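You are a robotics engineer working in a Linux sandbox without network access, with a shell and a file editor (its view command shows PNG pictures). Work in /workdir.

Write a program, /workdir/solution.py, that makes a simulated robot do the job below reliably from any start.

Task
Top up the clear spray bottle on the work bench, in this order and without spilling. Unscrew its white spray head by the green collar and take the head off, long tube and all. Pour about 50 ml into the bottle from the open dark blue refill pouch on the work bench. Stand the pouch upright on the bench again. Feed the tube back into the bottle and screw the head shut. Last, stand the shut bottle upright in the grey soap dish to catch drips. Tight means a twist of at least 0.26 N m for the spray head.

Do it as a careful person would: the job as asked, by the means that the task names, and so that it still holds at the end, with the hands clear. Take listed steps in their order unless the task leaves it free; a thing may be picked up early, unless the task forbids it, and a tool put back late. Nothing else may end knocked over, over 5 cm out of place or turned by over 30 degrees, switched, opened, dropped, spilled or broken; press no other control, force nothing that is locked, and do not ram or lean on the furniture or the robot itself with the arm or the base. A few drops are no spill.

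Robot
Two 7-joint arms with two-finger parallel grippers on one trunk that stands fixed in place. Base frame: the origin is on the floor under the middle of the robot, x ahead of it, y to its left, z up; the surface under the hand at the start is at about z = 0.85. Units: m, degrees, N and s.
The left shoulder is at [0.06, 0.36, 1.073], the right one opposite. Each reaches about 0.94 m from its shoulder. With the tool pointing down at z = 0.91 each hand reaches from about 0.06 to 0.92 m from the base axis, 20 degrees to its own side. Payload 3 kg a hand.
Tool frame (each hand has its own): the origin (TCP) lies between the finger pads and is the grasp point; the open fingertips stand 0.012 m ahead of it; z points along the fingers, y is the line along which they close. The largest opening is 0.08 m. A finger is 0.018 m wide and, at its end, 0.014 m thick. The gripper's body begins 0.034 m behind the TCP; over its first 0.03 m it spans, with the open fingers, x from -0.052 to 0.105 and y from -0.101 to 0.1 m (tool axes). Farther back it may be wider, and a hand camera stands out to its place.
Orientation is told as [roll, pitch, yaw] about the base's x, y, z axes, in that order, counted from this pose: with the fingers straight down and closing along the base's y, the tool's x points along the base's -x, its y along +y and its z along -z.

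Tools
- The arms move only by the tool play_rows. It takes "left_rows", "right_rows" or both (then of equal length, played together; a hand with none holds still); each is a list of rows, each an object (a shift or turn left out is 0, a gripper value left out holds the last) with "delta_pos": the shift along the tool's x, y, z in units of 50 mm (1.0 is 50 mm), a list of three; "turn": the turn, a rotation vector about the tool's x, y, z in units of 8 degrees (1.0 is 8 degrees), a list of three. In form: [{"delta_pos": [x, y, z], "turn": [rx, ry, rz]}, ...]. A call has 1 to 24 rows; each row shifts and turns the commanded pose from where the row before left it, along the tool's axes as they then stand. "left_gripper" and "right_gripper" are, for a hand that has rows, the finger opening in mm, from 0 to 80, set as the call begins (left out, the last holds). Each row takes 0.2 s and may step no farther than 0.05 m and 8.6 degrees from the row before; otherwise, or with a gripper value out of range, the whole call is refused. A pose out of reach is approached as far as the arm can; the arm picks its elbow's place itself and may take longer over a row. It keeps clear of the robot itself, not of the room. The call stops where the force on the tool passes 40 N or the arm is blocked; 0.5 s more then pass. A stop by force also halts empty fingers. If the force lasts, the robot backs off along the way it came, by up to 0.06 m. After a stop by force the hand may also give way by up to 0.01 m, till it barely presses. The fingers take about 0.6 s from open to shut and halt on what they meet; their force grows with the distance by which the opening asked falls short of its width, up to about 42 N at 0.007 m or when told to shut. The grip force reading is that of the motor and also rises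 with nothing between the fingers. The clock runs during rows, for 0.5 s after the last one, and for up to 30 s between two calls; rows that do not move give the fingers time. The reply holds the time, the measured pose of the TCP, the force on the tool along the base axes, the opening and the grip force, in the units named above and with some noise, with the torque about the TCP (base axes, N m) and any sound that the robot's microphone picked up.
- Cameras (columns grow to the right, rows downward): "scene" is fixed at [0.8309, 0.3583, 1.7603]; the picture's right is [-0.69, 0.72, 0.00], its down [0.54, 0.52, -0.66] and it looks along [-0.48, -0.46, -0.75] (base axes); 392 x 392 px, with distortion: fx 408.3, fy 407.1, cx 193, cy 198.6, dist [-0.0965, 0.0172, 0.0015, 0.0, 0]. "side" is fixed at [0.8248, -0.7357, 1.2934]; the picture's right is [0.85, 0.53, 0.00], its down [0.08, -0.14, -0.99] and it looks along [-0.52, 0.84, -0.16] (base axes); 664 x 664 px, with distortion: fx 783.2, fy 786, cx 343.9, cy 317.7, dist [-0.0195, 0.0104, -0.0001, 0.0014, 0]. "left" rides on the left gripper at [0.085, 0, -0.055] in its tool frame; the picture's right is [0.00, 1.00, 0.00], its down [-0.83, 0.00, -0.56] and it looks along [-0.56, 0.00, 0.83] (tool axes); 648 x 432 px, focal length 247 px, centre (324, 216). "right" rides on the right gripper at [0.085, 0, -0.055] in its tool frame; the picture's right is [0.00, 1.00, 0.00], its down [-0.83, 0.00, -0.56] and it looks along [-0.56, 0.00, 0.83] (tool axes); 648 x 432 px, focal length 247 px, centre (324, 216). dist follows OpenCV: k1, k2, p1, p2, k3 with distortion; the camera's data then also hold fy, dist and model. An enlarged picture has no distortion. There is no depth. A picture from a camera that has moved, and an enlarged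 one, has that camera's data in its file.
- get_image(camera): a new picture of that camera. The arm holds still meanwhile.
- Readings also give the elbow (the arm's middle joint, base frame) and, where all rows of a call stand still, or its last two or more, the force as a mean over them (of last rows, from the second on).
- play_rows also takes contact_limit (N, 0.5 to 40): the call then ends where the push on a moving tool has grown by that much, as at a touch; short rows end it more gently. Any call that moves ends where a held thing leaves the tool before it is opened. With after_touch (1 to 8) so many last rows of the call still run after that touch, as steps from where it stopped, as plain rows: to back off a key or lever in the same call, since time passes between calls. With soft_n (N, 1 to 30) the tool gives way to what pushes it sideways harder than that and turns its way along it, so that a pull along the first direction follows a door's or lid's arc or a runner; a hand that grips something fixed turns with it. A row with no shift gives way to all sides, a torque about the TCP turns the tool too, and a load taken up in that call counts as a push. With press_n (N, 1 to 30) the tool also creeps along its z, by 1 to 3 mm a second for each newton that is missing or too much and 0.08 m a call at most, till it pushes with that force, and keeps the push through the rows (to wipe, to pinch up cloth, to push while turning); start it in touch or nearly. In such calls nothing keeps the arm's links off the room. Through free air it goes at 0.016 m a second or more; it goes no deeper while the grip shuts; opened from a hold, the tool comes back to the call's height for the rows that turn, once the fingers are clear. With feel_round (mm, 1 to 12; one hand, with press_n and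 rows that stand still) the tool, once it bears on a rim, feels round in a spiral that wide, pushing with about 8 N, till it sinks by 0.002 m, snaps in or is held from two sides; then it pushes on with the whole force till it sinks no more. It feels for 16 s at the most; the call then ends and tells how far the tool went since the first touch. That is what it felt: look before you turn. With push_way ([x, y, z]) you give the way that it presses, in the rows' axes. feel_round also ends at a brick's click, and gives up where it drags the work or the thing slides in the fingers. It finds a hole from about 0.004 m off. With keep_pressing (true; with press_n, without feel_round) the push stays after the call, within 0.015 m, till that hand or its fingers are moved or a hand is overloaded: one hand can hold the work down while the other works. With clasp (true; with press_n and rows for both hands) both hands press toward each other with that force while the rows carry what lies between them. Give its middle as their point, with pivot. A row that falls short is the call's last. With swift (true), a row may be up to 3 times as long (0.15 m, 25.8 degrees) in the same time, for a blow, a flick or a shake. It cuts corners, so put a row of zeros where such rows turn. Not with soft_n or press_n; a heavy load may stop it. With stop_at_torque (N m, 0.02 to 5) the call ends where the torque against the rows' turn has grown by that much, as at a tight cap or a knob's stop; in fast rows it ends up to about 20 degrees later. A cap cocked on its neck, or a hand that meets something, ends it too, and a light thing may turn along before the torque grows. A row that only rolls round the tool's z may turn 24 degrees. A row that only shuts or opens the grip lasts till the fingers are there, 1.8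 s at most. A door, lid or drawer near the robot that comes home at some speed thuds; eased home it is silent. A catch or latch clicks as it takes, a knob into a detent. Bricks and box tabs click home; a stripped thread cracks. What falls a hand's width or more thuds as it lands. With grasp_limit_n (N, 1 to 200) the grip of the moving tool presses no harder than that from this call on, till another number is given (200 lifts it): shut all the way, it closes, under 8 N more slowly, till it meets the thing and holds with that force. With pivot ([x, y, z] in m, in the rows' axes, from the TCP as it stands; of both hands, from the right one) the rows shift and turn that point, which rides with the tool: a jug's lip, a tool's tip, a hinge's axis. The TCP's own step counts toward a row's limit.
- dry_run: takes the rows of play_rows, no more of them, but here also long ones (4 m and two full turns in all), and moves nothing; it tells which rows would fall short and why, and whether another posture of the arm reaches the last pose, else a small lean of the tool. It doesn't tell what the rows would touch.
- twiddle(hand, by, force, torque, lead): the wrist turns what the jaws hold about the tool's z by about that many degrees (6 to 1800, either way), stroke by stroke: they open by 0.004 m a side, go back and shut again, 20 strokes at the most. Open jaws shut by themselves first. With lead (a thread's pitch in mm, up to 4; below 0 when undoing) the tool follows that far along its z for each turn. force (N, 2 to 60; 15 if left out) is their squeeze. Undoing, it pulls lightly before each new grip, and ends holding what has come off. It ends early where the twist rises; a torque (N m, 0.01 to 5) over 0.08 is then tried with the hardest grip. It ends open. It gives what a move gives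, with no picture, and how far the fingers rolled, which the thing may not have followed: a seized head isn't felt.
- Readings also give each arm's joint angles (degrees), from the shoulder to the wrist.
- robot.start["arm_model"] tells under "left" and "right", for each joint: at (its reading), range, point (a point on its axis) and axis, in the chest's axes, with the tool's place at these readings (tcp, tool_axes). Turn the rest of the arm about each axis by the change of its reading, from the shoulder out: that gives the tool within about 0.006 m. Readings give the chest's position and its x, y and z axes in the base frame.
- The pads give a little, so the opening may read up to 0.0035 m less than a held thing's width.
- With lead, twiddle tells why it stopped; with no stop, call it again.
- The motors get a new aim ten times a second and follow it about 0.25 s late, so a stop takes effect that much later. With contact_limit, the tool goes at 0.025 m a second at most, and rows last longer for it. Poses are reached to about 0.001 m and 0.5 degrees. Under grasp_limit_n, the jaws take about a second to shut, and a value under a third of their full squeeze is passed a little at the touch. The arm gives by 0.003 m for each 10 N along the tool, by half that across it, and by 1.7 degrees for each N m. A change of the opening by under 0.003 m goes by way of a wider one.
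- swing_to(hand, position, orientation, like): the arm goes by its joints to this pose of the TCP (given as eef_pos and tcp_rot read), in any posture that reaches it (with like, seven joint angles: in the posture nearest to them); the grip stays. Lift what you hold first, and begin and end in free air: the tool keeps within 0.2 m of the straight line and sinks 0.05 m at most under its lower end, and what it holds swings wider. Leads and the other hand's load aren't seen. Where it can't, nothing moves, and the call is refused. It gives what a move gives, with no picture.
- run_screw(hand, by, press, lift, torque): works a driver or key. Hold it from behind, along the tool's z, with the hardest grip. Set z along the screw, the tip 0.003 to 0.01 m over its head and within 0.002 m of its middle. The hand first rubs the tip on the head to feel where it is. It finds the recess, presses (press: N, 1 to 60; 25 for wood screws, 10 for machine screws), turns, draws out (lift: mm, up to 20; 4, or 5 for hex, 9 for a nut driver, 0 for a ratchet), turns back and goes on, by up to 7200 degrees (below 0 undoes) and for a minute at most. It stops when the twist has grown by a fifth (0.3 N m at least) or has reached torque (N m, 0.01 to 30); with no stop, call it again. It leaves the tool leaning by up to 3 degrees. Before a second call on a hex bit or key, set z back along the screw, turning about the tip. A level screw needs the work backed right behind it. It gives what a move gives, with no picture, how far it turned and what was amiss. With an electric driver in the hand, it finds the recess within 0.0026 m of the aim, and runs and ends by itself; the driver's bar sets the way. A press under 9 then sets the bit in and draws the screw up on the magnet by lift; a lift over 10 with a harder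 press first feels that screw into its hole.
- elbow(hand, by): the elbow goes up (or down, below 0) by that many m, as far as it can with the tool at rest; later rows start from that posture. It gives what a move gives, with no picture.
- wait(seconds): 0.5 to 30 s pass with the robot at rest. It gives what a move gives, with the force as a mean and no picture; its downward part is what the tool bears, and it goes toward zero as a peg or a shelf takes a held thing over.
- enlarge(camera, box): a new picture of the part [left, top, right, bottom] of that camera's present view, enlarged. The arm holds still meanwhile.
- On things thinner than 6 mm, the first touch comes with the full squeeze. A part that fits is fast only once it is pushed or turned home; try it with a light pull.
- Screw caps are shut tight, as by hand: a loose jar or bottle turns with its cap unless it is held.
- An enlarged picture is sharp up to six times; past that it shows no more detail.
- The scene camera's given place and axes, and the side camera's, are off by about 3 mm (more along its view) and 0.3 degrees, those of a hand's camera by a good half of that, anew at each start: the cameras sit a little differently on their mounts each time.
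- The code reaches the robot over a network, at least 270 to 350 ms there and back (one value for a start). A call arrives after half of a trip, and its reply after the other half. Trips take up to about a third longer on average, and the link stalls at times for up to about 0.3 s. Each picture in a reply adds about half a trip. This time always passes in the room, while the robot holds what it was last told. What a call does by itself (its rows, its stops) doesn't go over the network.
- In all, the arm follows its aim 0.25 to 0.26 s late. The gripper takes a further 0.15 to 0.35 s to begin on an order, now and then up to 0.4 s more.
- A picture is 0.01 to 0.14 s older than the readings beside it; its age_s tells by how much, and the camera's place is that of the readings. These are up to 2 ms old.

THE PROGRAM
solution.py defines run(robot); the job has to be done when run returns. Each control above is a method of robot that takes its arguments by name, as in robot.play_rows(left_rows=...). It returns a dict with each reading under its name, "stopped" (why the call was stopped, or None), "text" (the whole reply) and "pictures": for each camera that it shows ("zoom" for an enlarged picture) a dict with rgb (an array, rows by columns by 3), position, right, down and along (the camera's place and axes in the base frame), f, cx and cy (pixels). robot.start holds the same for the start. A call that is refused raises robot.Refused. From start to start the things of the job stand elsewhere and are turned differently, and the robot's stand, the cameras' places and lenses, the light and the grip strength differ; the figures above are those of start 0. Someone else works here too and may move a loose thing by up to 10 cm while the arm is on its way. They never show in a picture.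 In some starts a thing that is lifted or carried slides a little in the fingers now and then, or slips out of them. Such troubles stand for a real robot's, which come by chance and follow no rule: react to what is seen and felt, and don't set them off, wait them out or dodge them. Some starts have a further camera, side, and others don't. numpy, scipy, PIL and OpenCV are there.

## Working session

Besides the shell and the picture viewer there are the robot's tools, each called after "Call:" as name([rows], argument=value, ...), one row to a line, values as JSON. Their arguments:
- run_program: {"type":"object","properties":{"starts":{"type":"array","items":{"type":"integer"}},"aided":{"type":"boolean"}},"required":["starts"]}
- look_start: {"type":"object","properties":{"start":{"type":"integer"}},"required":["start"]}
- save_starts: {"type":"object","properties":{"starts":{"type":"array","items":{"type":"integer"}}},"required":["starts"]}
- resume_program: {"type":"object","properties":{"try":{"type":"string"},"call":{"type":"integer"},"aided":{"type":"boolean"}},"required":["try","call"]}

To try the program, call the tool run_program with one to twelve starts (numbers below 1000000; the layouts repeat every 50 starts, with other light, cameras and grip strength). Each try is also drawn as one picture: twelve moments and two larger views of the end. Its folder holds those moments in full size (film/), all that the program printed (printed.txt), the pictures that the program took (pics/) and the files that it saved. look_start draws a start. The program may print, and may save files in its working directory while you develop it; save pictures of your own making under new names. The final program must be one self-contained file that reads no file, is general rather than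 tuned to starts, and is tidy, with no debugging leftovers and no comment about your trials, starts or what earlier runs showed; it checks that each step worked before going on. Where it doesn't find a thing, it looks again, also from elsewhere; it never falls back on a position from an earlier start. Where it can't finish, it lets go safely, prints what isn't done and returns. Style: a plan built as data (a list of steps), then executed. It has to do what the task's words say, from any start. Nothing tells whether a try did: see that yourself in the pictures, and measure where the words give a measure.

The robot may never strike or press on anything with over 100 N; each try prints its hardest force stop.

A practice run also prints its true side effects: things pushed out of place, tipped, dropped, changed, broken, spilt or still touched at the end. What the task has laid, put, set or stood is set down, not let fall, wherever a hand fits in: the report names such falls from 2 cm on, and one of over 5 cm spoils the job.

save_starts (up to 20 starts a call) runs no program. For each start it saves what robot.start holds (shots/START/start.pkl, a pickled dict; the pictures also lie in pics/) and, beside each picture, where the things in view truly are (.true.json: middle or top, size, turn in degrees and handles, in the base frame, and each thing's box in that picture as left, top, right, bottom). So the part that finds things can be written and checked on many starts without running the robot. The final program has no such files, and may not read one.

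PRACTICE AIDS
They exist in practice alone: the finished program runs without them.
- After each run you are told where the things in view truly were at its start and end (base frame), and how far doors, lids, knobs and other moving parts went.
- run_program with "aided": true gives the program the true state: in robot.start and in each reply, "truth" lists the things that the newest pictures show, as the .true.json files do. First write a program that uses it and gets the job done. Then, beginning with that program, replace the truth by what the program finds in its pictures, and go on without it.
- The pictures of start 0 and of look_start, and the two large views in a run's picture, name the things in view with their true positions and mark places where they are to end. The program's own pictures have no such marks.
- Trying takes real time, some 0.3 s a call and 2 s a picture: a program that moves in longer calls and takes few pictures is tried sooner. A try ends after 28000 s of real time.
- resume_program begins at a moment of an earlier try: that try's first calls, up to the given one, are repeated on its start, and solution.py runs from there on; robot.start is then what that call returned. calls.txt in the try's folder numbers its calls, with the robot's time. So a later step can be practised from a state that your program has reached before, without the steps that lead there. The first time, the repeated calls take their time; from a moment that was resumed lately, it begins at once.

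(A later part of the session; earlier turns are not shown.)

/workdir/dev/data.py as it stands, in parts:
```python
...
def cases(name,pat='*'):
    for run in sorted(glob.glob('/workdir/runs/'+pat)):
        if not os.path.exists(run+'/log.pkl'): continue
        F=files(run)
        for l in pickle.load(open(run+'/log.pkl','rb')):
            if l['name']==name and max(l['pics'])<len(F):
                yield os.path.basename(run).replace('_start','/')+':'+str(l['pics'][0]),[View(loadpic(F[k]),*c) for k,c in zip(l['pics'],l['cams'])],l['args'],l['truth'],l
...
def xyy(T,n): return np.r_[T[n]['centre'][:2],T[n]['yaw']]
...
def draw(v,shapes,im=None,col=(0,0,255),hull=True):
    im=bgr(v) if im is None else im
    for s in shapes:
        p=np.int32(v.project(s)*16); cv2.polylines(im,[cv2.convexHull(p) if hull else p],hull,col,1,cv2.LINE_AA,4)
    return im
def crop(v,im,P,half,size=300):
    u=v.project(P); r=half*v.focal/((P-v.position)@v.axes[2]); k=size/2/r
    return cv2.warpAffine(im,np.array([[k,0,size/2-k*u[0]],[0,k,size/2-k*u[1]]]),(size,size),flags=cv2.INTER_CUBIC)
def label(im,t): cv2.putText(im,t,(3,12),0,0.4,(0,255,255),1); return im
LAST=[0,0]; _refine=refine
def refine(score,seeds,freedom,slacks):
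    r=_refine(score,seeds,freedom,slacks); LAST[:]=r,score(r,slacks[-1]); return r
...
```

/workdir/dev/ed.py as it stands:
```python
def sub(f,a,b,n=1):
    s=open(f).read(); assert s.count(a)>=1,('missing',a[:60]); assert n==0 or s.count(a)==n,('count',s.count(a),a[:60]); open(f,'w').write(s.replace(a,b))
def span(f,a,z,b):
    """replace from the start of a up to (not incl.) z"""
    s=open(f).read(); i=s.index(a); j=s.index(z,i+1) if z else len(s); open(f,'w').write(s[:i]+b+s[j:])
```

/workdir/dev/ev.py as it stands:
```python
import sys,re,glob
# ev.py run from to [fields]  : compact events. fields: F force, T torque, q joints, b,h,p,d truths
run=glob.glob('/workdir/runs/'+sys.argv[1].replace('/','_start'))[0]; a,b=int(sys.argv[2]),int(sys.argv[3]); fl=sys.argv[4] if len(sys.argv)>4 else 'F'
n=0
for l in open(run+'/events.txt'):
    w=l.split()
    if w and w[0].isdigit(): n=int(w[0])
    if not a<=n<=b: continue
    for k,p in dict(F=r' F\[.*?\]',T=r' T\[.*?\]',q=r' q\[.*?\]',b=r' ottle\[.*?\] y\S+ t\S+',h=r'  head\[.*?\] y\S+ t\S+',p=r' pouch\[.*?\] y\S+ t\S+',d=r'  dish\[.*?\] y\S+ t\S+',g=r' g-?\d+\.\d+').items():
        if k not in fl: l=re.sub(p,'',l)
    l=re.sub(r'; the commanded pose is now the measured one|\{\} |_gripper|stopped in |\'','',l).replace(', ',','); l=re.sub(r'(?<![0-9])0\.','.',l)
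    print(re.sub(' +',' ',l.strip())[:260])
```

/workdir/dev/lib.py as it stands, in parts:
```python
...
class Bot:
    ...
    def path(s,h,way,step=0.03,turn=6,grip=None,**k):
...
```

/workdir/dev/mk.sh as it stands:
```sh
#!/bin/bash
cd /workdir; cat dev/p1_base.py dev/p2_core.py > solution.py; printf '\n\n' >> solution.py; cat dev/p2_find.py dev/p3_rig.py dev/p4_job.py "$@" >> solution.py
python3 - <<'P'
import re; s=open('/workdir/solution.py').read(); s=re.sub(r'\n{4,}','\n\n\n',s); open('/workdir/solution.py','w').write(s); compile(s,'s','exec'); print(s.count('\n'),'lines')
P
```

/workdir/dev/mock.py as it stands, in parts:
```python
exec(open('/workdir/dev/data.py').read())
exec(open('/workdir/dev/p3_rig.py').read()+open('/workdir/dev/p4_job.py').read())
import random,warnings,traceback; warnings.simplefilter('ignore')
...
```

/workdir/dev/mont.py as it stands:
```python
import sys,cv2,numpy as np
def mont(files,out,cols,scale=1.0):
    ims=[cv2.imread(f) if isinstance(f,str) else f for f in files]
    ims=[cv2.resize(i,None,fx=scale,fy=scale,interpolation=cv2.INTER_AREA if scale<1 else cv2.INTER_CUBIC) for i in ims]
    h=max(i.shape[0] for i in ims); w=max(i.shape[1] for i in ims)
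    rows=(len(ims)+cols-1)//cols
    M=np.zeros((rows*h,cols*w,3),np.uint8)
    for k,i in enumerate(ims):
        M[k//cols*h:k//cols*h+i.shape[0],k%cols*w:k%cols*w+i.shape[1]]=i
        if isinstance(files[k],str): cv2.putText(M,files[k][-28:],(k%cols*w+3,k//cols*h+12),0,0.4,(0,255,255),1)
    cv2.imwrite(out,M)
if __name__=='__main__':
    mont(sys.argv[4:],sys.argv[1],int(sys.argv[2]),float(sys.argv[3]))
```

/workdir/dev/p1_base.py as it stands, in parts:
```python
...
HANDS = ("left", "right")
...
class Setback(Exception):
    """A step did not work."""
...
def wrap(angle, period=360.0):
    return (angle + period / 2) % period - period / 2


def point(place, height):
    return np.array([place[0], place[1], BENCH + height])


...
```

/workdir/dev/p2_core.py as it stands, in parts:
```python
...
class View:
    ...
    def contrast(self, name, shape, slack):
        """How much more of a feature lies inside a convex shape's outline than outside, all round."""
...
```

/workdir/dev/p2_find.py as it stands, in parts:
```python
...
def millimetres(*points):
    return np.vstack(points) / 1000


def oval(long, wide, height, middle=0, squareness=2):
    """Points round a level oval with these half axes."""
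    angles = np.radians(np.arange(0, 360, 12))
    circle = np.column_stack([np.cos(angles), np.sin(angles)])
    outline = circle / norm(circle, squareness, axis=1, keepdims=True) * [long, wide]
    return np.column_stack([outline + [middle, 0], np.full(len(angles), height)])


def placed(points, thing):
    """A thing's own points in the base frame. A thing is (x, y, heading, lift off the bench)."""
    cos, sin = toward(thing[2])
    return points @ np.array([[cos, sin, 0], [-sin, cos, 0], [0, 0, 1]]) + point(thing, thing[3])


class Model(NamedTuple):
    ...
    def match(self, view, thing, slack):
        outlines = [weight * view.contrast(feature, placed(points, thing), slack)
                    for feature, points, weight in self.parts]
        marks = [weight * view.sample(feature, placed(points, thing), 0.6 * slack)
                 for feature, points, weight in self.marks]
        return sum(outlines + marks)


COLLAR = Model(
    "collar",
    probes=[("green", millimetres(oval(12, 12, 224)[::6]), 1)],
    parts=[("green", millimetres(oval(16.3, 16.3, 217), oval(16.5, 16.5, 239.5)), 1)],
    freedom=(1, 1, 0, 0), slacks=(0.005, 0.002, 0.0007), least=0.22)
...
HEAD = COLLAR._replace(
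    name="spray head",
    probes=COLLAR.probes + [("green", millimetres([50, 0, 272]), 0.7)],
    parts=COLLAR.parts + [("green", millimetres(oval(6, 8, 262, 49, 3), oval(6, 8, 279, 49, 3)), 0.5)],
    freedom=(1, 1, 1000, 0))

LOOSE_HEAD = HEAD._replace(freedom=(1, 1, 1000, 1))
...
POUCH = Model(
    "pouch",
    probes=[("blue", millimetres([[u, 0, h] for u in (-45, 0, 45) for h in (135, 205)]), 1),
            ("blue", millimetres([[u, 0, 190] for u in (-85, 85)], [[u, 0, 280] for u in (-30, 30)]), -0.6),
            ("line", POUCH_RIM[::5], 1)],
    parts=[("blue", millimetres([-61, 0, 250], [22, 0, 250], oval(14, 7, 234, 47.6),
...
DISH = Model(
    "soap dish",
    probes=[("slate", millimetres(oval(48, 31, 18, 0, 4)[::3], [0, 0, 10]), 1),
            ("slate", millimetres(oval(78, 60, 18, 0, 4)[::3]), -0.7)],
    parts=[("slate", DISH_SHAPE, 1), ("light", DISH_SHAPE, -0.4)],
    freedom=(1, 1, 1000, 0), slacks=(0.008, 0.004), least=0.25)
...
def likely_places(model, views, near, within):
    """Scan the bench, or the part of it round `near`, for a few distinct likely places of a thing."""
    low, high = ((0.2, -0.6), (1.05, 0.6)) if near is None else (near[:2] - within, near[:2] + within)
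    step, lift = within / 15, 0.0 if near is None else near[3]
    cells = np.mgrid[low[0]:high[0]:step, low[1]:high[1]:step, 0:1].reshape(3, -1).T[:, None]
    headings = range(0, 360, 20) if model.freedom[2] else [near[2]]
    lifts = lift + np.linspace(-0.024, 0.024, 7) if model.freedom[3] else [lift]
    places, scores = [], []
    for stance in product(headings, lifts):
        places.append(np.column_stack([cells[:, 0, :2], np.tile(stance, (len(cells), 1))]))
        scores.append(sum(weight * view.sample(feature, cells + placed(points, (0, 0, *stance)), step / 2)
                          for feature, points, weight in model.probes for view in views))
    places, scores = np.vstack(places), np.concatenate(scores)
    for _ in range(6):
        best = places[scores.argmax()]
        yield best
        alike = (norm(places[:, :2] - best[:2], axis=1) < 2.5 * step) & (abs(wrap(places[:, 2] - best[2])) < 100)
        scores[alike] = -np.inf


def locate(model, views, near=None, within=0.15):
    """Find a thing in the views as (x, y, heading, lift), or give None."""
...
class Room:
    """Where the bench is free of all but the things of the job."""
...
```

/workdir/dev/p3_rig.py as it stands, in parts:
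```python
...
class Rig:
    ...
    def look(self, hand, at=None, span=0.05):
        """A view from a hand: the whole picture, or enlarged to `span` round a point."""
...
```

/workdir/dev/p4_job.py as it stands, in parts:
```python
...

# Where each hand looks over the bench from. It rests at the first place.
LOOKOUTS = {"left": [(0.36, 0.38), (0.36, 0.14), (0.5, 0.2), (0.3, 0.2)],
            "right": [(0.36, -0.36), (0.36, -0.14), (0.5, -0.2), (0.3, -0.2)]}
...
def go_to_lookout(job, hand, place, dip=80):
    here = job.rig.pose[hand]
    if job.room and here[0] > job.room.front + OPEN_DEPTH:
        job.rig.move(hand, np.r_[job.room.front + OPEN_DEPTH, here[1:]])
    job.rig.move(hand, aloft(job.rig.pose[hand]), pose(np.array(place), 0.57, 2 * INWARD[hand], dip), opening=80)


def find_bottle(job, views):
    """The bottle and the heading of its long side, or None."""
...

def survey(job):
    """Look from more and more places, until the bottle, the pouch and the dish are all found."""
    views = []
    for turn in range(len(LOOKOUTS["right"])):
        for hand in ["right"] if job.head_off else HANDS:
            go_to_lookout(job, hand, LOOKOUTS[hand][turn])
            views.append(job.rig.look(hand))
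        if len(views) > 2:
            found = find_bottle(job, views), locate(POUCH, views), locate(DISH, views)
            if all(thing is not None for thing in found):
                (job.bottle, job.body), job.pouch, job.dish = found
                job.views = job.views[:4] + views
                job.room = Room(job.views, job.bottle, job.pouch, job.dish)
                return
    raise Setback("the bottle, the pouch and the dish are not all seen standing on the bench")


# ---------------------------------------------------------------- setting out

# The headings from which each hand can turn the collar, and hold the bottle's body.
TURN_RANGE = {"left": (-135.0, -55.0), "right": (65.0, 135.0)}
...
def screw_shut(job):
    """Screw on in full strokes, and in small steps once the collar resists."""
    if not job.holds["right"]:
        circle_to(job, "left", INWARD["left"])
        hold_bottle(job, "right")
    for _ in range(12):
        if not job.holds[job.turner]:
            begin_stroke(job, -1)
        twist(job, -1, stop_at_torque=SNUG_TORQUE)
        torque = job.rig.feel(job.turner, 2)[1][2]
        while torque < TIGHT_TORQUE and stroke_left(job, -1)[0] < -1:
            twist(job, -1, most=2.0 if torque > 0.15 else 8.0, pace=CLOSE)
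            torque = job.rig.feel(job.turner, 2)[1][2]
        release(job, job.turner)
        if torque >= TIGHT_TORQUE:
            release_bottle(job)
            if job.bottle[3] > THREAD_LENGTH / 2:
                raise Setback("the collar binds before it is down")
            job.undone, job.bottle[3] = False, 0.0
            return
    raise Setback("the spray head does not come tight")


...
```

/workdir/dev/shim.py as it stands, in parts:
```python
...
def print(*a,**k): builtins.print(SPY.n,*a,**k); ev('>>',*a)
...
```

```bash
cd /workdir; for p in '016*' '01[789]*' '02*' '03*'; do python3 dev/slides.py "$p" 2>&1 | grep -v ': $' | cut -c1-200; done; ls runs | awk -F_ '{print $1}' | uniq -c | tr '\n' ' '; python3 dev/ev.py 027/18 225 350 h | grep -v SEE | cut -c1-120 | awk 'NR<14 || NR>75'
```

```text
/016_start0: 15R:pouch slid 24 t0; 17R:ottle slid 381 t0; 34R:ottle slid 405 t0; 173R:pouch slid 14 t0; 
016_start12: 33L:head slid 20 t5; 37:ottle MOVED [ 1.  9. -2.] 0deg; 37:head MOVED [ 2. 12. -2.] 0deg; 
019_start12: Traceback (most recent call last):
  File "/workdir/dev/slides.py", line 5, in <module>
    for l in open(run+'/events.txt'):
             ~~~~^^^^^^^^^^^^^^^^^^^
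FileNotFoundError: [Errno 2] No such file or directory: '/workdir/runs/019_start12/events.txt'
/020_start0: 109R:ottle slid 3 t0; 
020_start12: 380:head MOVED [ 52.  29. -80.] -26deg; 
020_start23: 16R:ottle slid 452 t0; 
020_start25: 186R:ottle slid 382 t0; 
022_start12: 152:ottle MOVED [ 13. -16.  -3.] -1deg; 152:head MOVED [ 17. -21.  -3.] 0deg; 170R:pouch slid 15 t0; 
023_start12: 156L:head slid 5 t0; 161L:head slid 5 t1; 
024_start10: 52:ottle MOVED [ 2. 12.  0.] 3deg; 52:head MOVED [ 1. 12.  0.] 3deg; 
024_start14: 15R:pouch slid 24 t0; 
024_start18: 131:head MOVED [11. 11.  2.] 4deg; 133:head MOVED [23. 23. 15.] 5deg; 
/024_start3: 15R:pouch slid 21 t0; 17R:pouch slid 3 t0; 
/024_start4: 193L:head slid 12 t1; 
/024_start6: 33L:head slid 10 t4; 36:ottle MOVED [ 1. 10. -2.] 1deg; 36:head MOVED [ 1. 12. -2.] 1deg; 
/024_start9: 264:pouch MOVED [-13.   2.   3.] 2deg; 269:pouch MOVED [10.  1. -3.] 1deg; 
025_start21: 30R:pouch slid 12 t0; 47L:head slid 11 t5; 51:ottle MOVED [ 1. 23. -2.] 0deg; 51:head MOVED [ 1. 25. -2.] 0deg; 
025_start22: 125R:pouch slid 13 t0; 
025_start30: 159R:pouch slid 18 t0; 
/025_start9: 112R:ottle slid 5 t0; 125R:pouch slid 20 t0; 343L:head slid 12 t0; 
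026_start24: 352L:head slid 12 t3; 
026_start25: 326:head MOVED [-1.  1. 81.] 0deg; 327:head MOVED [-121.  -39.  101.] 35deg; 
026_start33: 135R:pouch slid 13 t0; 197:head MOVED [  8.   2. -16.] -11deg; 
026_start35: 15R:pouch slid 11 t0; 205:head MOVED [  3.  -3. -15.] -22deg; 209:ottle MOVED [ 5. -7.  0.] 1deg; 209:head MOVED [ 6. -9.  1.] 3deg; 
027_start18: 120:head MOVED [38. 43. 16.] 11deg; 195L:head slid 5 t50; 288L:head slid 6 t11; 289L:head slid 4 t7; 347L:ottle slid 309 t0; 
027_start24: 98R:ottle slid 4 t1; 
027_start25: 38:ottle MOVED [12. 79.  1.] 0deg; 38:head MOVED [12. 79.  1.] 0deg; 40:ottle MOVED [-11. -43. -94.] 68deg; 
027_start35: 32L:head slid 10 t4; 36:ottle MOVED [13. 78.  0.] 0deg; 36:head MOVED [13. 78.  0.] 0deg; 38:ottle MOVED [-1.  8. -1.] 0deg; 38:head MOVED [-1. 10. -1.] 0deg; 
028_start25: Traceback (most recent call last):
  File "/workdir/dev/slides.py", line 5, in <module>
    for l in open(run+'/events.txt'):
             ~~~~^^^^^^^^^^^^^^^^^^^
FileNotFoundError: [Errno 2] No such file or directory: '/workdir/runs/028_start25/events.txt'
030_start18: 231L:head slid 4 t9; 232L:head slid 4 t9; 
031_start50: 34L:head slid 5 t1; 41:ottle MOVED [ 4. 13.  0.] 0deg; 41:head MOVED [ 3. 13.  0.] 0deg; 395L:head slid 9 t3; 
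031_start58: 134R:pouch slid 17 t0; 408L:head slid 13 t1; 
031_start60: 32R:pouch slid 25 t0; 34R:ottle slid 412 t0; 
32_start315: 134R:ottle slid 413 t0; 233L:head slid 3 t3; 
33_start130: 156R:pouch slid 19 t0; 185R:pouch slid 16 t0; 
33_start638: 201R:pouch slid 21 t0; 
4_start1316: 184L:head slid 10 t46; 261:head MOVED [ -40.  103. -101.] -15deg; 
4_start1333: 44R:pouch slid 23 t0; 47R:pouch slid 4 t0; 196L:head slid 5 t48; 205L:ottle slid 310 t0; 
      1 010       1 011       1 012       1 013       1 014       4 015       4 016       1 017       1 018       1 019      10 020       1 021       1 022       1 023      12 024      12 025      12 026      12 027       1 028       1 029       1 030      12 031      12 032       8 033       8 034 226 474.9 L [.4419,.047,1.3456] w.0324 | head[.416,.079,1.273] y-10.0 t38
227 476.4 R [.4893,-.0186,1.1095] w.0338 | head[.416,.079,1.273] y-10.0 t38
229 479.6 R [.4101,-.0185,1.1093] w.0338 | head[.416,.078,1.272] y-10.0 t38
231 482.4 L [.4424,.0472,1.3449] w.0324 | head[.427,.065,1.265] y-14.0 t25
232 483.9 R [.4102,-.0194,1.1093] w.0338 | head[.426,.064,1.265] y-14.0 t25
234 487.1 R [.4895,-.0195,1.1094] w.0338 | head[.426,.065,1.265] y-14.0 t25
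>> Setback: the tubes tip is not seen over the bottle.
236 489.9 L [.438,.0459,1.3453] w.0324 | head[.422,.063,1.265] y-14.0 t25
237 494.3 L [.4181,.2363,1.3448] w.0324 | head[.433,.281,1.276] y-65.0 t43
238 498.7 L [.4114,.3118,1.1306] w.0321 | head[.449,.35,1.067] y-89.0 t50
239 502.9 {right: 80} R [.3593,-.3614,1.4193] w.0798 | head[.45,.35,1.068] y-89.0 t50
241 505.6 {right: 80} R [.3597,-.1401,1.4198] w.0798 | head[.449,.35,1.068] y-89.0 t50
243 508.0 {right: 80} R [.5009,-.2003,1.4191] w.0798 | head[.449,.35,1.068] y-89.0 t50
326 691.1 R [.45,-.0294,1.0831] w.0801 | head[.456,.042,1.109] y-28.0 t5
327 693.0 {right: 80} R [.4496,-.0287,.9594] w.0801 | head[.456,.042,1.109] y-28.0 t5
328 695.4 {right: 80} R [.4505,.0317,.9594] w.0801 | head[.456,.042,1.109] y-28.0 t5
329 697.7 {right: 0,grasp_limit_n: 35} R [.4504,.0316,.9595] w.05 | head[.456,.042,1.109] y-28.0 t5
330 699.4 {left: 0,grasp_limit_n: 12} L [.4494,.0496,1.1993] w.0318 | head[.456,.042,1.109] y-28.0 t5
331 702.8 L [.4488,.0501,1.1993] w.0318 | head[.453,.045,1.107] y-28.0 t7
332 704.0 {left: 0,grasp_limit_n: 200} L [.4489,.0502,1.1992] w.0316 | head[.453,.046,1.107] y-28.0 t7
333 705.7 {right: 80,grasp_limit_n: 200} R [.4503,.0317,.9595] w.0799 | head[.453,.046,1.107] y-28.0 t7
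334 708.7 R [.4501,-.0298,1.0824] w.0799 | head[.453,.045,1.107] y-28.0 t7
335 711.3 L [.4425,.0472,1.3447] w.0315 | head[.446,.043,1.253] y-28.0 t7
336 713.7 R [.4904,-.0194,1.1099] w.0799 | head[.446,.043,1.253] y-28.0 t7
338 717.0 R [.4098,-.0193,1.1086] w.0799 | head[.446,.043,1.253] y-28.0 t7
340 722.5 {contact_limit: 2} L [.4485,.0446,1.2848] w.0315 | head[.452,.04,1.193] y-28.0 t7
341 726.5 L [.4501,.0506,1.1386] w.0315 | head[.453,.046,1.047] y-28.0 t7
== seat_collar 341
342 727.9 R [.4097,-.0189,1.1098] w.0799 | head[.453,.046,1.047] y-28.0 t7
344 731.4 R [.4895,-.0186,1.1107] w.0799 | head[.453,.046,1.047] y-28.0 t7
>> Setback: the collar is not seen where it was expected.
346 737.4 L [.4452,.049,1.3445] w.0315 | head[.448,.044,1.253] y-28.0 t7
347 741.0 L [.4282,.1884,1.3437] w.0 STOP row 14 (left hand): the held thing left the tool {heard: thud} | head[.191,-.1
>> Setback: a move of the left hand was stopped: row 14 (left hand): the held thing left the tool.
348 742.8 {left: 48,grasp_limit_n: 200} L [.4274,.188,1.3442] w.0481 | head[.21,-.229,.877] y-52.0 t96
349 744.8 L [.4366,.2675,1.3439] w.0481 | head[.21,-.229,.877] y-52.0 t96
350 749.2 {left: 80} L [.3585,.3791,1.4201] w.0801 | head[.21,-.229,.877] y-52.0 t96
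```

```bash
cd /workdir; cat dev/data.py; cat dev/res.py; ls dev
```

```text
import sys,glob,json,pickle,time,os
sys.path.insert(0,'/workdir/dev')
from mont import mont
exec(''.join(open(f'/workdir/dev/{p}.py').read() for p in('p1_base','p2_core','p2_find')))
np.set_printoptions(suppress=True,precision=1,linewidth=180)
def loadpic(f):
    c={k:(np.array(v) if isinstance(v,list) else v) for k,v in json.load(open(f[:-4]+'.json')).items()}
    c['rgb']=cv2.imread(f)[...,::-1].copy(); return c
def files(run): return sorted([f for f in glob.glob(run+'/pics/*.png') if '/000_' not in f],key=lambda f:int(os.path.basename(f).split('_')[0]))
def cases(name,pat='*'):
    for run in sorted(glob.glob('/workdir/runs/'+pat)):
        if not os.path.exists(run+'/log.pkl'): continue
        F=files(run)
        for l in pickle.load(open(run+'/log.pkl','rb')):
            if l['name']==name and max(l['pics'])<len(F):
                yield os.path.basename(run).replace('_start','/')+':'+str(l['pics'][0]),[View(loadpic(F[k]),*c) for k,c in zip(l['pics'],l['cams'])],l['args'],l['truth'],l
def starts(rng=range(40)):
    for s in rng:
        d=pickle.load(open(f'/workdir/shots/{s}/start.pkl','rb')); T={}
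        for f in glob.glob(f'/workdir/shots/{s}/pics/*.true.json'):
            for t in json.load(open(f))['things']: T[t['name']]=t
        V=[Camera(d['pictures'][h],np.array(d[h+'_eef_pos']),Rotation.from_euler('xyz',d[h+'_tcp_rot'],degrees=True).as_matrix()*[-1,1,-1]).view(d['pictures'][h]) for h in HANDS]
        yield f's{s}',V,(),T,None
def xyy(T,n): return np.r_[T[n]['centre'][:2],T[n]['yaw']]
def bgr(v): return np.uint8(np.clip(v.rgb[...,::-1]*115,0,255)).copy()
def draw(v,shapes,im=None,col=(0,0,255),hull=True):
    im=bgr(v) if im is None else im
    for s in shapes:
        p=np.int32(v.project(s)*16); cv2.polylines(im,[cv2.convexHull(p) if hull else p],hull,col,1,cv2.LINE_AA,4)
    return im
def crop(v,im,P,half,size=300):
    u=v.project(P); r=half*v.focal/((P-v.position)@v.axes[2]); k=size/2/r
    return cv2.warpAffine(im,np.array([[k,0,size/2-k*u[0]],[0,k,size/2-k*u[1]]]),(size,size),flags=cv2.INTER_CUBIC)
def label(im,t): cv2.putText(im,t,(3,12),0,0.4,(0,255,255),1); return im
LAST=[0,0]; _refine=refine
def refine(score,seeds,freedom,slacks):
    r=_refine(score,seeds,freedom,slacks); LAST[:]=r,score(r,slacks[-1]); return r
locate.last=find_seat.last=LAST
# res.py run call [experiment.py] : build a solution.py that resumes with the saved job state
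import sys,base64,subprocess,re
run='/workdir/runs/'+sys.argv[1].replace('/','_start'); n=int(sys.argv[2])
blob=base64.b64encode(__import__('zlib').compress(open(f'{run}/job_{n}.pkl','rb').read())).decode()
steps=re.findall(r'== (\w+) (\d+)',open(run+'/events.txt').read()); step=[s for s,k in steps if int(k)==n][-1]
code=f'''
import base64,zlib
ST=pickle.loads(zlib.decompress(base64.b64decode("{blob}")))
def restore(robot):
    global SPY
    SPY=Spy(robot); SPY.n={n}
    rig=Rig.__new__(Rig); rig.robot=SPY; rig.state=SPY.wait(seconds=0.5); rig.pose=ST['pose']; rig.axes=ST['axes']; rig.camera={{}}
    for h in HANDS:
        c=rig.camera[h]=Camera(SPY.get_image(camera=h)['pictures'][h],*rig.measured(h)); c.balance,c.offset=ST['cams'][h]; PIC[0]+=1
    job=Job.__new__(Job); job.__dict__.update(ST); job.rig=rig; job.views=[]; job.room=Room.__new__(Room); job.room.__dict__.update(ST['room'])
    job.holds={{h:v and [k for k in (BY_COLLAR,BY_BODY,BY_SEAL) if k.opening==v][0] for h,v in ST['holds'].items()}}
    return job
'''
extra=open(sys.argv[3]).read() if len(sys.argv)>3 else ''
code+=extra
if 'def run' not in extra: code+=f'''
def run(robot):
    global Job
    job=restore(robot); Job=lambda r:job
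    k=[i for i,(n,fs) in enumerate(PLAN) if "{step}" in [f.name for f in fs]][0]; del PLAN[:k]
    fs=PLAN[0][1]; j=[f.name for f in fs].index("{step}")
    def once(f):
        def g(job):
            if g.done: f(job)
            g.done=True
        g.done=False; return g
    fs[:j]=map(once,fs[:j]); _run(SPY)
'''
open('/workdir/tmp/res_tail.py','w').write(code); subprocess.run(['/workdir/dev/mk.sh','dev/shim.py','tmp/res_tail.py']); print(step)
data.py
ed.py
ev.py
lib.py
mk.sh
mock.py
mont.py
moved.py
p1_base.py
p2_core.py
p2_find.py
p3_rig.py
p4_026.py
p4_033.py
p4_job.py
p4_old.py
pm.sh
probe.py
reach.py
reach2.py
rect.py
res.py
shim.py
shim_truth.py
slides.py
summ.py
t_bend.py
t_cal.py
t_dishq.py
t_dishz.py
t_elbow.py
t_find.py
t_held.py
t_held2.py
t_mem.py
t_misc.py
t_pad.py
t_q5.py
t_room.py
t_room0.py
t_same.py
t_sum.py
t_w2.py
t_wide.py
weigh.py
```

```bash
cd /workdir; nproc; cat > tmp/t1.py <<'P'
import sys; sys.path.insert(0,'/workdir/dev')
from data import *
ims=[]
for name,V,a,T,l in cases('head','034_start1316'):
    if len(V)<4: continue
    t=np.r_[xyy(T,'spray head'),0]
    print(name,[np.round(p,3).tolist() for p in likely_places(HEAD,V,a[0],*(a[1:] or [0.15]))])
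    for h in (201,270): print(h,[round(HEAD.match(v,np.r_[t[:2],h,0],0.0007),2) for v in V])
    for v in V: ims.append(crop(v,draw(v,[placed(HEAD.parts[1][1],np.r_[t[:2],201,0])]),point(t,0.25),0.1))
    break
cv2.imwrite('tmp/a.png',np.hstack(ims))
P
python3 tmp/t1.py; grep -h "SEE head" runs/0[23]*/events.txt | awk '{e=$NF; if (e>8||e<-8) print}' | wc -l;  grep -h "SEE head" runs/0[23]*/events.txt | wc -l; grep "SEE head" runs/0[23]*/events.txt | awk '{e=$NF; if (e>8||e<-8) print}' | cut -c6-170 | tail -30
```

```text
2
034/1316:0 [[0.62, -0.05, 220.0, 0.0], [0.62, -0.05, 120.0, 0.0], [0.62, -0.05, 0.0, 0.0], [0.64, -0.07, 180.0, 0.0], [0.6, -0.07, 100.0, 0.0], [0.64, -0.03, 180.0, 0.0]]
201 [np.float32(0.21), np.float32(0.35), np.float32(0.18), np.float32(0.59)]
270 [np.float32(0.27), np.float32(0.31), np.float32(0.18), np.float32(0.64)]
27
456
027_start25/events.txt:SEE head [9, 10, 11, 12] [0.3757, 0.0941, 255.1904, 0.0] 0.17 NONE err [-93.3, -33.9] -15
027_start25/events.txt:SEE head [9, 10, 11, 12, 13, 14] [0.3883, -0.0535, 309.0556, 0.0] 0.08 NONE err [-80.7, -181.5] 39
027_start25/events.txt:SEE head [9, 10, 11, 12, 13, 14, 15, 16] [0.3693, -0.0495, 234.6123, 0.0] 0.06 NONE err [-99.7, -177.5] -35
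027_start25/events.txt:SEE head [17, 18, 19, 20] [0.3755, 0.0928, 253.5199, 0.0] 0.17 NONE err [-93.5, -35.2] -16
027_start25/events.txt:SEE head [17, 18, 19, 20, 21, 22] [0.3865, -0.0537, 310.3498, 0.0] 0.08 NONE err [-82.5, -181.7] 40
027_start25/events.txt:SEE head [17, 18, 19, 20, 21, 22, 23, 24] [0.3674, -0.0487, 235.5116, 0.0] 0.06 NONE err [-101.6, -176.7] -34
027_start25/events.txt:SEE head [25, 26, 27, 28] [0.3755, 0.0941, 253.6831, 0.0] 0.17 NONE err [-93.5, -33.9] -16
027_start25/events.txt:SEE head [25, 26, 27, 28, 29, 30] [0.3809, -0.1096, 249.374, 0.0] 0.08 NONE err [-88.1, -237.6] -21
027_start25/events.txt:SEE head [25, 26, 27, 28, 29, 30, 31, 32] [0.3656, -0.0668, 338.7894, 0.0] 0.08 NONE err [-103.4, -194.8] 69
027_start25/events.txt:SEE head [33, 34, 35, 36] [0.3761, 0.0931, 252.7162, 0.0] 0.17 NONE err [-92.9, -34.9] -17
027_start25/events.txt:SEE head [33, 34, 35, 36, 37, 38] [0.381, -0.1101, 250.2451, 0.0] 0.08 NONE err [-88.0, -238.1] -20
027_start25/events.txt:SEE head [33, 34, 35, 36, 37, 38, 39, 40] [0.3666, -0.0674, 339.4913, 0.0] 0.08 NONE err [-102.4, -195.4] 69
027_start25/events.txt:SEE head [41, 42, 43, 44] [0.3755, 0.0939, 254.8191, 0.0] 0.17 NONE err [-93.5, -34.1] -15
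027_start25/events.txt:SEE head [41, 42, 43, 44, 45, 46] [0.3807, -0.1102, 250.0146, 0.0] 0.08 NONE err [-88.3, -238.2] -20
027_start25/events.txt:SEE head [41, 42, 43, 44, 45, 46, 47, 48] [0.3694, -0.05, 232.0726, 0.0] 0.05 NONE err [-99.6, -178.0] -38
033_start231/events.txt:SEE head [11] [0.388, 0.1507, 282.5131, 0.0] 0.16 NONE err [-11.0, 1.7] 13
033_start434/events.txt:SEE head [11] [0.4603, 0.1933, 184.7347, 0.0] 0.14 NONE err [30.3, 34.3] -85
033_start638/events.txt:SEE head [11] [0.434, 0.0548, 94.4595, 0.0] 0.24  err [4.0, -93.2] -176
033_start705/events.txt:SEE head [14] [0.3315, 0.1323, 35.4269, 0.0] 0.17 NONE err [-37.5, -75.7] 124
034_start1300/events.txt:SEE head [11] [0.4638, 0.0056, 90.8943, 0.0] 0.23  err [1.8, -93.4] -179
034_start1300/events.txt:SEE head [95] [0.5069, 0.0958, 195.0599, 0.0] 0.12 NONE err [64.9, 46.8] -67
034_start1306/events.txt:SEE head [95] [0.4374, 0.0648, 121.3742, 0.0] 0.38  err [-1.6, 1.8] -143
034_start1316/events.txt:SEE head [0, 1, 2, 3] [0.6261, -0.0507, 201.5857, 0.0] 0.34  err [0.1, 0.3] -68
034_start1316/events.txt:SEE head [5, 6, 7, 8] [0.626, -0.0506, 201.5783, 0.0] 0.34  err [0.0, 0.4] -68
034_start1327/events.txt:SEE head [14] [0.4893, 0.0457, 100.6935, 0.0] 0.2  err [9.3, -92.3] -170
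034_start1333/events.txt:SEE head [14] [0.4903, 0.0578, 109.2386, 0.0] 0.18  err [0.3, -0.2] -163
034_start1338/events.txt:SEE head [11] [0.4899, 0.2158, 219.2552, 0.0] 0.13 NONE err [59.9, 68.8] -51
```

View /workdir/tmp/a.png

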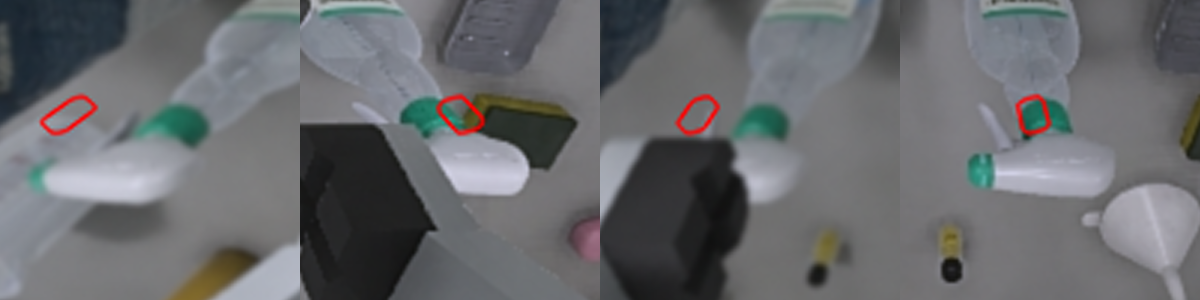

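```bash
cd /workdir; cat > tmp/t2.py <<'P'
import sys; sys.path.insert(0,'/workdir/dev')
from data import *
W=millimetres(oval(24,13,262,-9,3),oval(24,12,277,-9,3),oval(4,8,264,38,3),oval(4,8,279,38,3))
out=[]; ims=[]
for kind in('head',):
  for name,V,a,T,l in cases(kind,'0[23][1-7]*'):
    if 'spray head' not in T or name.startswith('027/25'): continue
    t=np.r_[xyy(T,'spray head'),0]
    if a[0] is not None and norm(a[0][:2]-t[:2])>0.02: continue
    t=refine(lambda x,s:np.mean([HEAD.match(v,x,s) for v in V]),[t],HEAD.freedom,(0.002,0.0007))
    hs=np.arange(0,360,5)
    A=np.array([[np.mean([HEAD.match(v,t+[0,0,h,0],0.0007) for v in V]),np.mean([v.contrast('light',placed(W,t+[0,0,h,0]),0.0007) for v in V])] for h in hs])
    out.append((name,len(V),A))
    if len(ims)<24 and len(out)%9==0: v=V[-1]; ims.append(label(crop(v,draw(v,[placed(W,t)]),point(t,0.26),0.07,200),name))
pickle.dump(out,open('tmp/t2.pkl','wb'))
cv2.imwrite('tmp/a.png',np.vstack([np.hstack(ims[i:i+6]) for i in range(0,len(ims)//6*6,6)]))
for n in(1,4):
  for w in(0,0.15,0.3,0.5):
    m=[];s=[]
    for name,k,A in out:
        if (k==1)!=(n==1): continue
        S=A@[1,w]; m.append(S[0]-S[5:-4].max()); s.append(S[0])
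    print(n,w,len(m),'margin',np.round(np.percentile(m,[0,1,3,10,50]),3).tolist(),'score',np.round(np.percentile(s,[0,3,50]),3).tolist())
P
time python3 tmp/t2.py
```

```text
1 0 125 margin [0.0, 0.058, 0.061, 0.066, 0.079] score [0.093, 0.267, 0.317]
1 0.15 125 margin [0.0, 0.062, 0.064, 0.07, 0.087] score [0.095, 0.28, 0.346]
1 0.3 125 margin [-0.001, 0.063, 0.064, 0.072, 0.095] score [0.097, 0.29, 0.368]
1 0.5 125 margin [-0.003, 0.06, 0.065, 0.077, 0.105] score [0.099, 0.302, 0.391]
4 0 230 margin [0.005, 0.007, 0.017, 0.118, 0.156] score [0.302, 0.322, 0.441]
4 0.15 230 margin [0.022, 0.024, 0.036, 0.138, 0.179] score [0.321, 0.345, 0.471]
4 0.3 230 margin [0.04, 0.042, 0.049, 0.157, 0.199] score [0.339, 0.368, 0.503]
4 0.5 230 margin [0.049, 0.052, 0.063, 0.167, 0.21] score [0.364, 0.398, 0.543]
real	0m55.838s
user	0m52.955s
sys	0m0.749s
```

View /workdir/tmp/a.png

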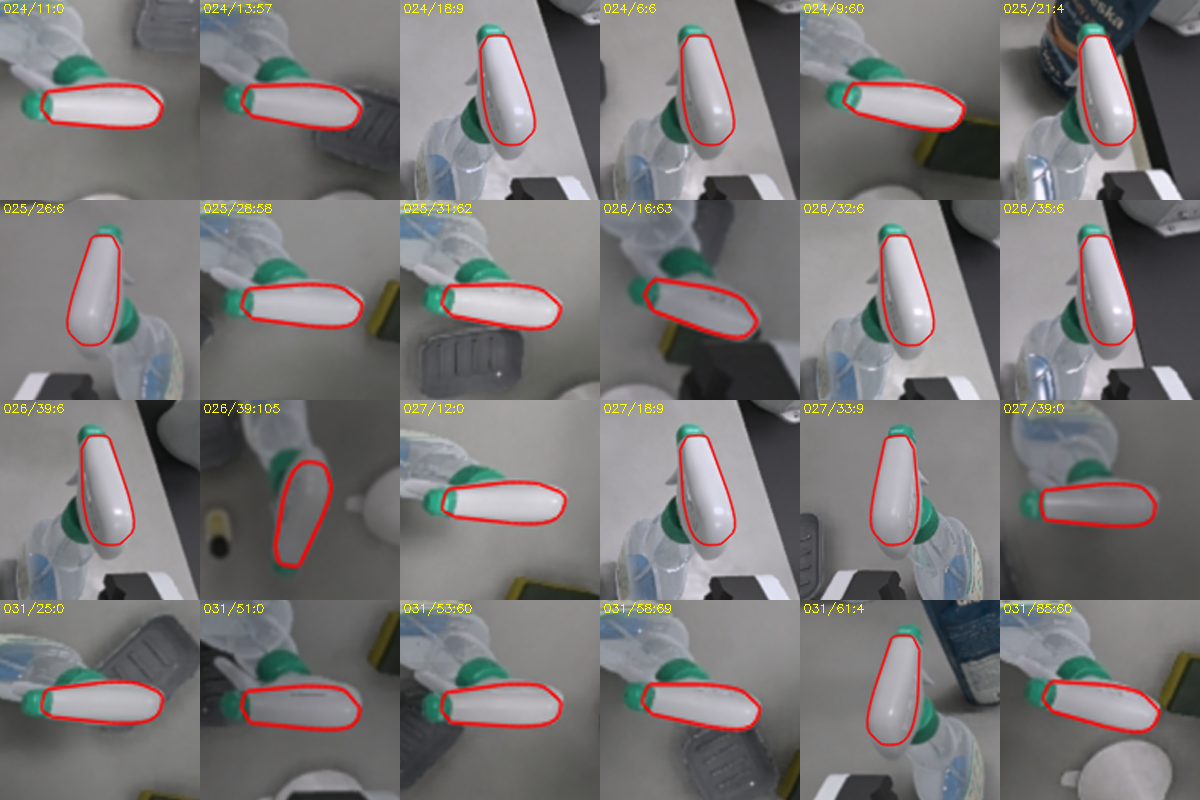

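```bash
cd /workdir; python3 - <<'P'
import sys; sys.path.insert(0,'dev')
from ed import *
f='dev/p2_find.py'
sub(f,'''    parts=COLLAR.parts + [("green", millimetres(oval(6, 8, 262, 49, 3), oval(6, 8, 279, 49, 3)), 0.5)],
''','''    parts=COLLAR.parts + [("green", millimetres(oval(6, 8, 262, 49, 3), oval(6, 8, 279, 49, 3)), 0.5),
                          ("light", millimetres(oval(24, 13, 262, -9, 3), oval(24, 12, 277, -9, 3),
                                                oval(4, 8, 264, 38, 3), oval(4, 8, 279, 38, 3)), 0.25)],
''')
sub(f,'''wrap(places[:, 2] - best[2])) < 100)''','''wrap(places[:, 2] - best[2])) < 50)''')
sub(f,'''    for _ in range(6):
        best = places''','''    for _ in range(12):
        best = places''')
P
cat > tmp/t3.py <<'P'
import sys; sys.path.insert(0,'/workdir/dev')
from data import *
cv2.setNumThreads(1)
K=dict(head=(HEAD,'spray head',360),loose=(LOOSE_HEAD,'spray head',360),pouch=(POUCH,'open refill pouch',360),dish=(DISH,'soap dish',180))
for kind in sys.argv[2:]:
  M,N,per=K[kind]; E=[]; t0=time.time()
  for name,V,a,T,l in cases(kind,sys.argv[1]):
    if N not in T or name.startswith('027/25'): continue
    t=xyy(T,N); r=locate(M,V,*a); x,s=LAST
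    e=np.r_[1000*(x[:2]-t[:2]),wrap(x[2]-t[2],per)]; off=0 if a[0] is None else norm(a[0][:2]-t[:2])
    if off<0.02: E.append([norm(e[:2]),abs(e[2]),s])
    if r is None or norm(e[:2])>8 or abs(e[2])>8: print(kind,name,len(V),'NONE' if r is None else '',e,round(s,2),'prior off',round(off,3),flush=True)
  print(kind,len(E),np.round(np.percentile(E,[0,50,95,100],axis=0).T,2).tolist(),round((time.time()-t0)/max(len(E),1),1),'s')
P
(timeout 560 python3 tmp/t3.py '02[4-7]*' head loose > tmp/o1.txt &  timeout 560 python3 tmp/t3.py '03[1-4]*' head loose > tmp/o2.txt; wait); cat tmp/o1.txt tmp/o2.txt
```

```text
head 166 [[0.24, 1.49, 3.05, 3.39], [0.0, 0.94, 1.92, 2.93], [0.27, 0.43, 0.53, 0.57]] 2.0 s
loose 027/18:98 4 NONE [ 55.4 204.  130.1] 0.05 prior off 0.368
loose 027/18:98 6 NONE [57.7 59.4 39.2] 0.06 prior off 0.368
loose 027/18:98 8 NONE [73.4 67.5 25.6] 0.03 prior off 0.368
loose 027/18:106 4 NONE [ 41.5 139.4 109.9] 0.05 prior off 0.368
loose 027/18:106 6 NONE [71.8 68.5 25. ] 0.04 prior off 0.368
loose 027/18:106 8 NONE [73.8 67.4 26.2] 0.03 prior off 0.368
head 033/231:11 1 NONE [-19.5  -0.8  23.3] 0.17 prior off 0.097
head 033/705:14 1 NONE [-37.5 -75.8 124.5] 0.17 prior off 0.095
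head 034/1306:95 1  [  -1.6    1.7 -142.9] 0.38 prior off 0.086
head 034/1312:95 1 NONE [ 1.1  2.9 -0.1] 0.22 prior off 0.077
head 034/1338:11 1  [ -0.7   1.  150. ] 0.3 prior off 0.093
head 185 [[0.06, 1.43, 2.67, 3.6], [0.0, 0.72, 1.98, 3.03], [0.28, 0.47, 0.55, 0.58]] 2.7 s
loose 034/1333:46 4 NONE [-108.3 -165.3  138. ] 0.03 prior off 0.358
loose 034/1333:46 6 NONE [-131.2 -161.5   73.8] 0.01 prior off 0.358
loose 034/1333:46 8 NONE [-108.4 -165.3  137.5] 0.01 prior off 0.358
loose 034/1333:54 4 NONE [-107.9 -165.1  137.4] 0.03 prior off 0.358
loose 034/1333:54 6 NONE [-131.5 -109.8   73.8] 0.02 prior off 0.358
loose 034/1333:54 8 NONE [-107.9 -165.   135.4] 0.01 prior off 0.358
loose 034/1333:62 4 NONE [ -77.3 -117.7  176.7] 0.02 prior off 0.358Traceback (most recent call last):
  File "/workdir/tmp/t3.py", line 13, in <module>
    print(kind,len(E),np.round(np.percentile(E,[0,50,95,100],axis=0).T,2).tolist(),round((time.time()-t0)/max(len(E),1),1),'s')
                               ~~~~~~~~~~~~~^^^^^^^^^^^^^^^^^^^^^^^^
    return _quantile_unchecked(
        a, q, axis, out, overwrite_input, method, keepdims, weights)
    return _ureduce(a,
                    func=_quantile_ureduce_func,
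    ...<5 lines>...
                    overwrite_input=overwrite_input,
                    method=method)
    r = func(a, **kwargs)
    result = _quantile(arr,
                       quantiles=q,
    ...<2 lines>...
                       out=out,
                       weights=wgt)
    slices_having_nans = np.isnan(arr[-1, ...])
                                  ~~~^^^^^^^^^
IndexError: index -1 is out of bounds for axis 0 with size 0
```

```bash
cd /workdir; (timeout 570 python3 tmp/t3.py '03[124]*' pouch > tmp/o1.txt &  timeout 570 python3 tmp/t3.py '03[124]*' dish > tmp/o2.txt; wait); cat tmp/o1.txt tmp/o2.txt | cut -c1-150
```

```text
pouch 034/1306:4 1  [-42.2 -59.9  14.9] 0.39 prior off 0.09
pouch 034/1312:4 1  [-12.9  16.8 -22.3] 0.4 prior off 0.099
pouch 034/1316:17 1 NONE [ 28.6 -10.9   3.5] 0.27 prior off 0.075
pouch 034/1323:4 1 NONE [-3.  42.4  1.5] 0.22 prior off 0.086
pouch 034/1338:4 1  [ -68.7    4.7 -171.8] 0.3 prior off 0.097
pouch 364 [[0.04, 1.43, 3.62, 7.56], [0.01, 0.62, 2.56, 6.57], [0.24, 0.46, 0.62, 0.71]] 1.3 s
dish 034/1323:108 1  [70.5 98.9 13.1] 0.34 prior off 0.086
dish 034/1323:108 2  [70.2 99.  12.7] 0.18 prior off 0.086
dish 034/1323:108 3 NONE [71.1 96.7 13.8] 0.14 prior off 0.086
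dish 169 [[0.24, 2.0, 3.82, 6.11], [0.0, 0.6, 1.95, 5.15], [0.36, 0.6, 0.71, 0.81]] 1.9 s
```

```bash
cd /workdir; python3 dev/ev.py 034/1316 182 186 hF | cut -c1-160; python3 dev/ev.py 030/18 0 60 hF | cut -c1-170 | head -70; python3 dev/ev.py 033/800 47 53 | cut -c1-160
```

```text
182 394.6 L [.567,.0503,1.3434] F[.9,.4,-1.3] w.0323 | head[.568,.049,1.264] y-14.0 t1
183 399.0 L [.5419,.242,1.3435] F[.2,.3,-1.1] w.0323 | head[.542,.24,1.264] y-72.0 t1
184 403.5 L [.5329,.3121,1.1289] F[-.4,.0,.2] w.033 | head[.572,.355,1.061] y-86.0 t46
185 406.4 R [.5699,.0331,.9606] F[-.5,-.7,5.7] w.05 | head[.572,.355,1.062] y-85.0 t46
186 408.9 {right: 80,grasp_limit_n: 200} R [.5697,.033,.9605] F[-.6,-.6,.7] w.0797 | head[.572,.355,1.062] y-86.0 t46
47 100.0 {right: 80} R [.3601,-.1404,1.418] F[-.2,.1,-.2] w.0801 |
SEE head [12,13,14,15] [.4638,.1004,268.7364,.0] .45 err [1.8,1.4] -1
SEE bottle [12,13,14,15] [.4642,.101,275.1257,.0] .2 err [2.2,1.0] 5
SEE pouch [12,13,14,15] [.3893,-.3373,298.9435,.0] .22 err [-11.7,81.7] -141
SEE dish [12,13,14,15] [.6136,.0602,52.9208,.0] .64 err [1.6,-.8] 0
== make_room 48
49 108.3 {left: 80} L [.3596,.3792,1.4204] F[.1,.2,.3] w.0801 |
== park_pouch 49
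50 dry every row is in reach
51 113.2 R [.3884,-.3389,1.1605] F[.6,.3,.1] w.0801 |
SEE pouch [16] [.4102,-.3717,264.9896,.0] .32 err [9.2,47.3] -175
>> Setback: the pouch is not seen where it was expected.
53 115.5 {left: 80} L [.3596,.3797,1.4202] F[.3,-.3,.2] w.0801 |
```

```bash
cd /workdir; timeout 500 python3 tmp/t3.py '033*' pouch | cut -c1-150; python3 - <<'P'
import sys; sys.path.insert(0,'dev')
from ed import *
f='dev/p4_job.py'
span(f,'def survey(job):','# ---------------------------------------------------------------- setting out','''def survey(job):
    """Look from more and more places, until the bottle, the pouch and the dish are all found."""
    views = []
    for turn in range(len(LOOKOUTS["right"])):
        for hand in ["right"] if job.head_off else HANDS:
            go_to_lookout(job, hand, LOOKOUTS[hand][turn])
            views.append(job.rig.look(hand))
            if turn > 1:
                go_to_lookout(job, hand, LOOKOUTS[hand][1])
        if len(views) > 2:
            found = find_bottle(job, views), locate(POUCH, views), locate(DISH, views)
            if all(thing is not None for thing in found):
                (job.bottle, job.body), job.pouch, job.dish = found
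                job.views = job.views[:4] + views
                job.room = Room(job.views, job.bottle, job.pouch, job.dish)
                return
    raise Setback("the bottle, the pouch and the dish are not all seen standing on the bench")


''')
sub(f,'''# Where each hand looks over the bench from. It rests at the first place.''','''# Where each hand looks over the bench from. It rests at the first place and sets out from the second.''')
P
grep "==" runs/034_start1316/events.txt | tr '\n' ' '; python3 dev/res.py 034/1316 193
```

```text
pouch 033/332:4 1 NONE [5.7 7.4 3.7] 0.3 prior off 0.076
pouch 033/638:4 1 NONE [-3.8  9.6 -8.6] 0.26 prior off 0.096
pouch 033/705:7 1  [ -93.4   -4.4 -171.3] 0.33 prior off 0.085
pouch 033/705:94 4  [-2.4 20.   6.8] 0.17 prior off 0
pouch 033/800:4 1 NONE [-18.9  10.4  -6. ] 0.26 prior off 0.092
pouch 167 [[0.38, 1.47, 3.93, 20.12], [0.01, 0.57, 2.24, 6.84], [0.17, 0.46, 0.58, 0.72]] 1.6 s
== survey 0 == make_room 8 == make_room 19 == make_room 30 == park_pouch 49 == make_room 60 == park_pouch 61 == centre_bottle 76 == make_room 87 == park_pouch 88 == centre_bottle 88 == unscrew 107 == take_head_off 181 == hold_head_aside 189 == park_pouch 189 == sight_neck 189 == take_pouch 193 == hold_head_aside 201 == park_pouch 201 == sight_neck 201 == take_pouch 205 == pour 213 == hold_head_aside 230 == park_pouch 232 == sight_neck 232 == hold_head_aside 239 == park_pouch 239 == sight_neck 239 == hold_head_aside 246 == park_pouch 246 == sight_neck 246 == hold_head_aside 253 == park_pouch 253 == sight_neck 253 1484 lines
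take_pouch
```

Call:
resume_program(try="034_start1316", call=193, aided=true)

```text
start 1316: the program ran to its end; ended at 1039 s after 335 calls; force stops 0; side effects: none; picture: runs/035_start1316/film.png
truly, at the start (base frame, m): spray bottle middle [0.626, -0.05, 0.969], turned -90.0 degrees; open refill pouch middle [0.578, -0.176, 0.975], turned 163.0 degrees; bench top top [0.835, -0.17, 0.85], turned -90.0 degrees; soap dish middle [0.669, 0.145, 0.862], turned -8.0 degrees; spray head middle [0.626, -0.051, 0.999], turned -90.0 degrees; spray nozzle middle [0.626, -0.098, 1.12], turned to 90.0 degrees (shut 0.0, open 90.0); trigger middle [0.626, -0.084, 1.088], turned to -0.0 degrees (shut 0.0, open 19.0)
truly, at the end (base frame, m): spray bottle middle [0.67, 0.143, 0.978], turned 6.0 degrees; open refill pouch middle [0.561, -0.414, 0.975], turned 81.0 degrees; bench top top [0.835, -0.17, 0.85], turned -90.0 degrees; soap dish middle [0.669, 0.145, 0.862], turned -8.0 degrees; utility room light switch middle [0.214, 0.633, 1.203], turned to 7.0 degrees (shut -7.0, open 7.0); bathroom light switch middle [0.187, 0.633, 1.203], turned to 7.0 degrees (shut -7.0, open 7.0)
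truly, parts that move: spray nozzle turns from 0 (shut) to 90 (open) degrees: 90 at the start, 90 to 90 on the way, 90 at the end; trigger turns from 0 (shut) to 19 (open) degrees: -0 at the start, -0 to -0 on the way, -0 at the end; utility room light switch turns from -7 (shut) to 7 (open) degrees: 7 at the start, 7 to 7 on the way, 7 at the end; bathroom light switch turns from -7 (shut) to 7 (open) degrees: 7 at the start, 7 to 7 on the way, 7 at the end; middle bench drawer slides from 0 (shut) to 340 (open) mm: 0 at the start, 0 to 0 on the way, 0 at the end; left bench drawer slides from 0 (shut) to 340 (open) mm: 0 at the start, 0 to 0 on the way, 0 at the end; right bench drawer slides from 0 (shut) to 340 (open) mm: 0 at the start, 0 to 0 on the way, 0 at the end
198 Setback: the pouch is not seen where it was expected.
528 Done: poured about 52 ml.
```

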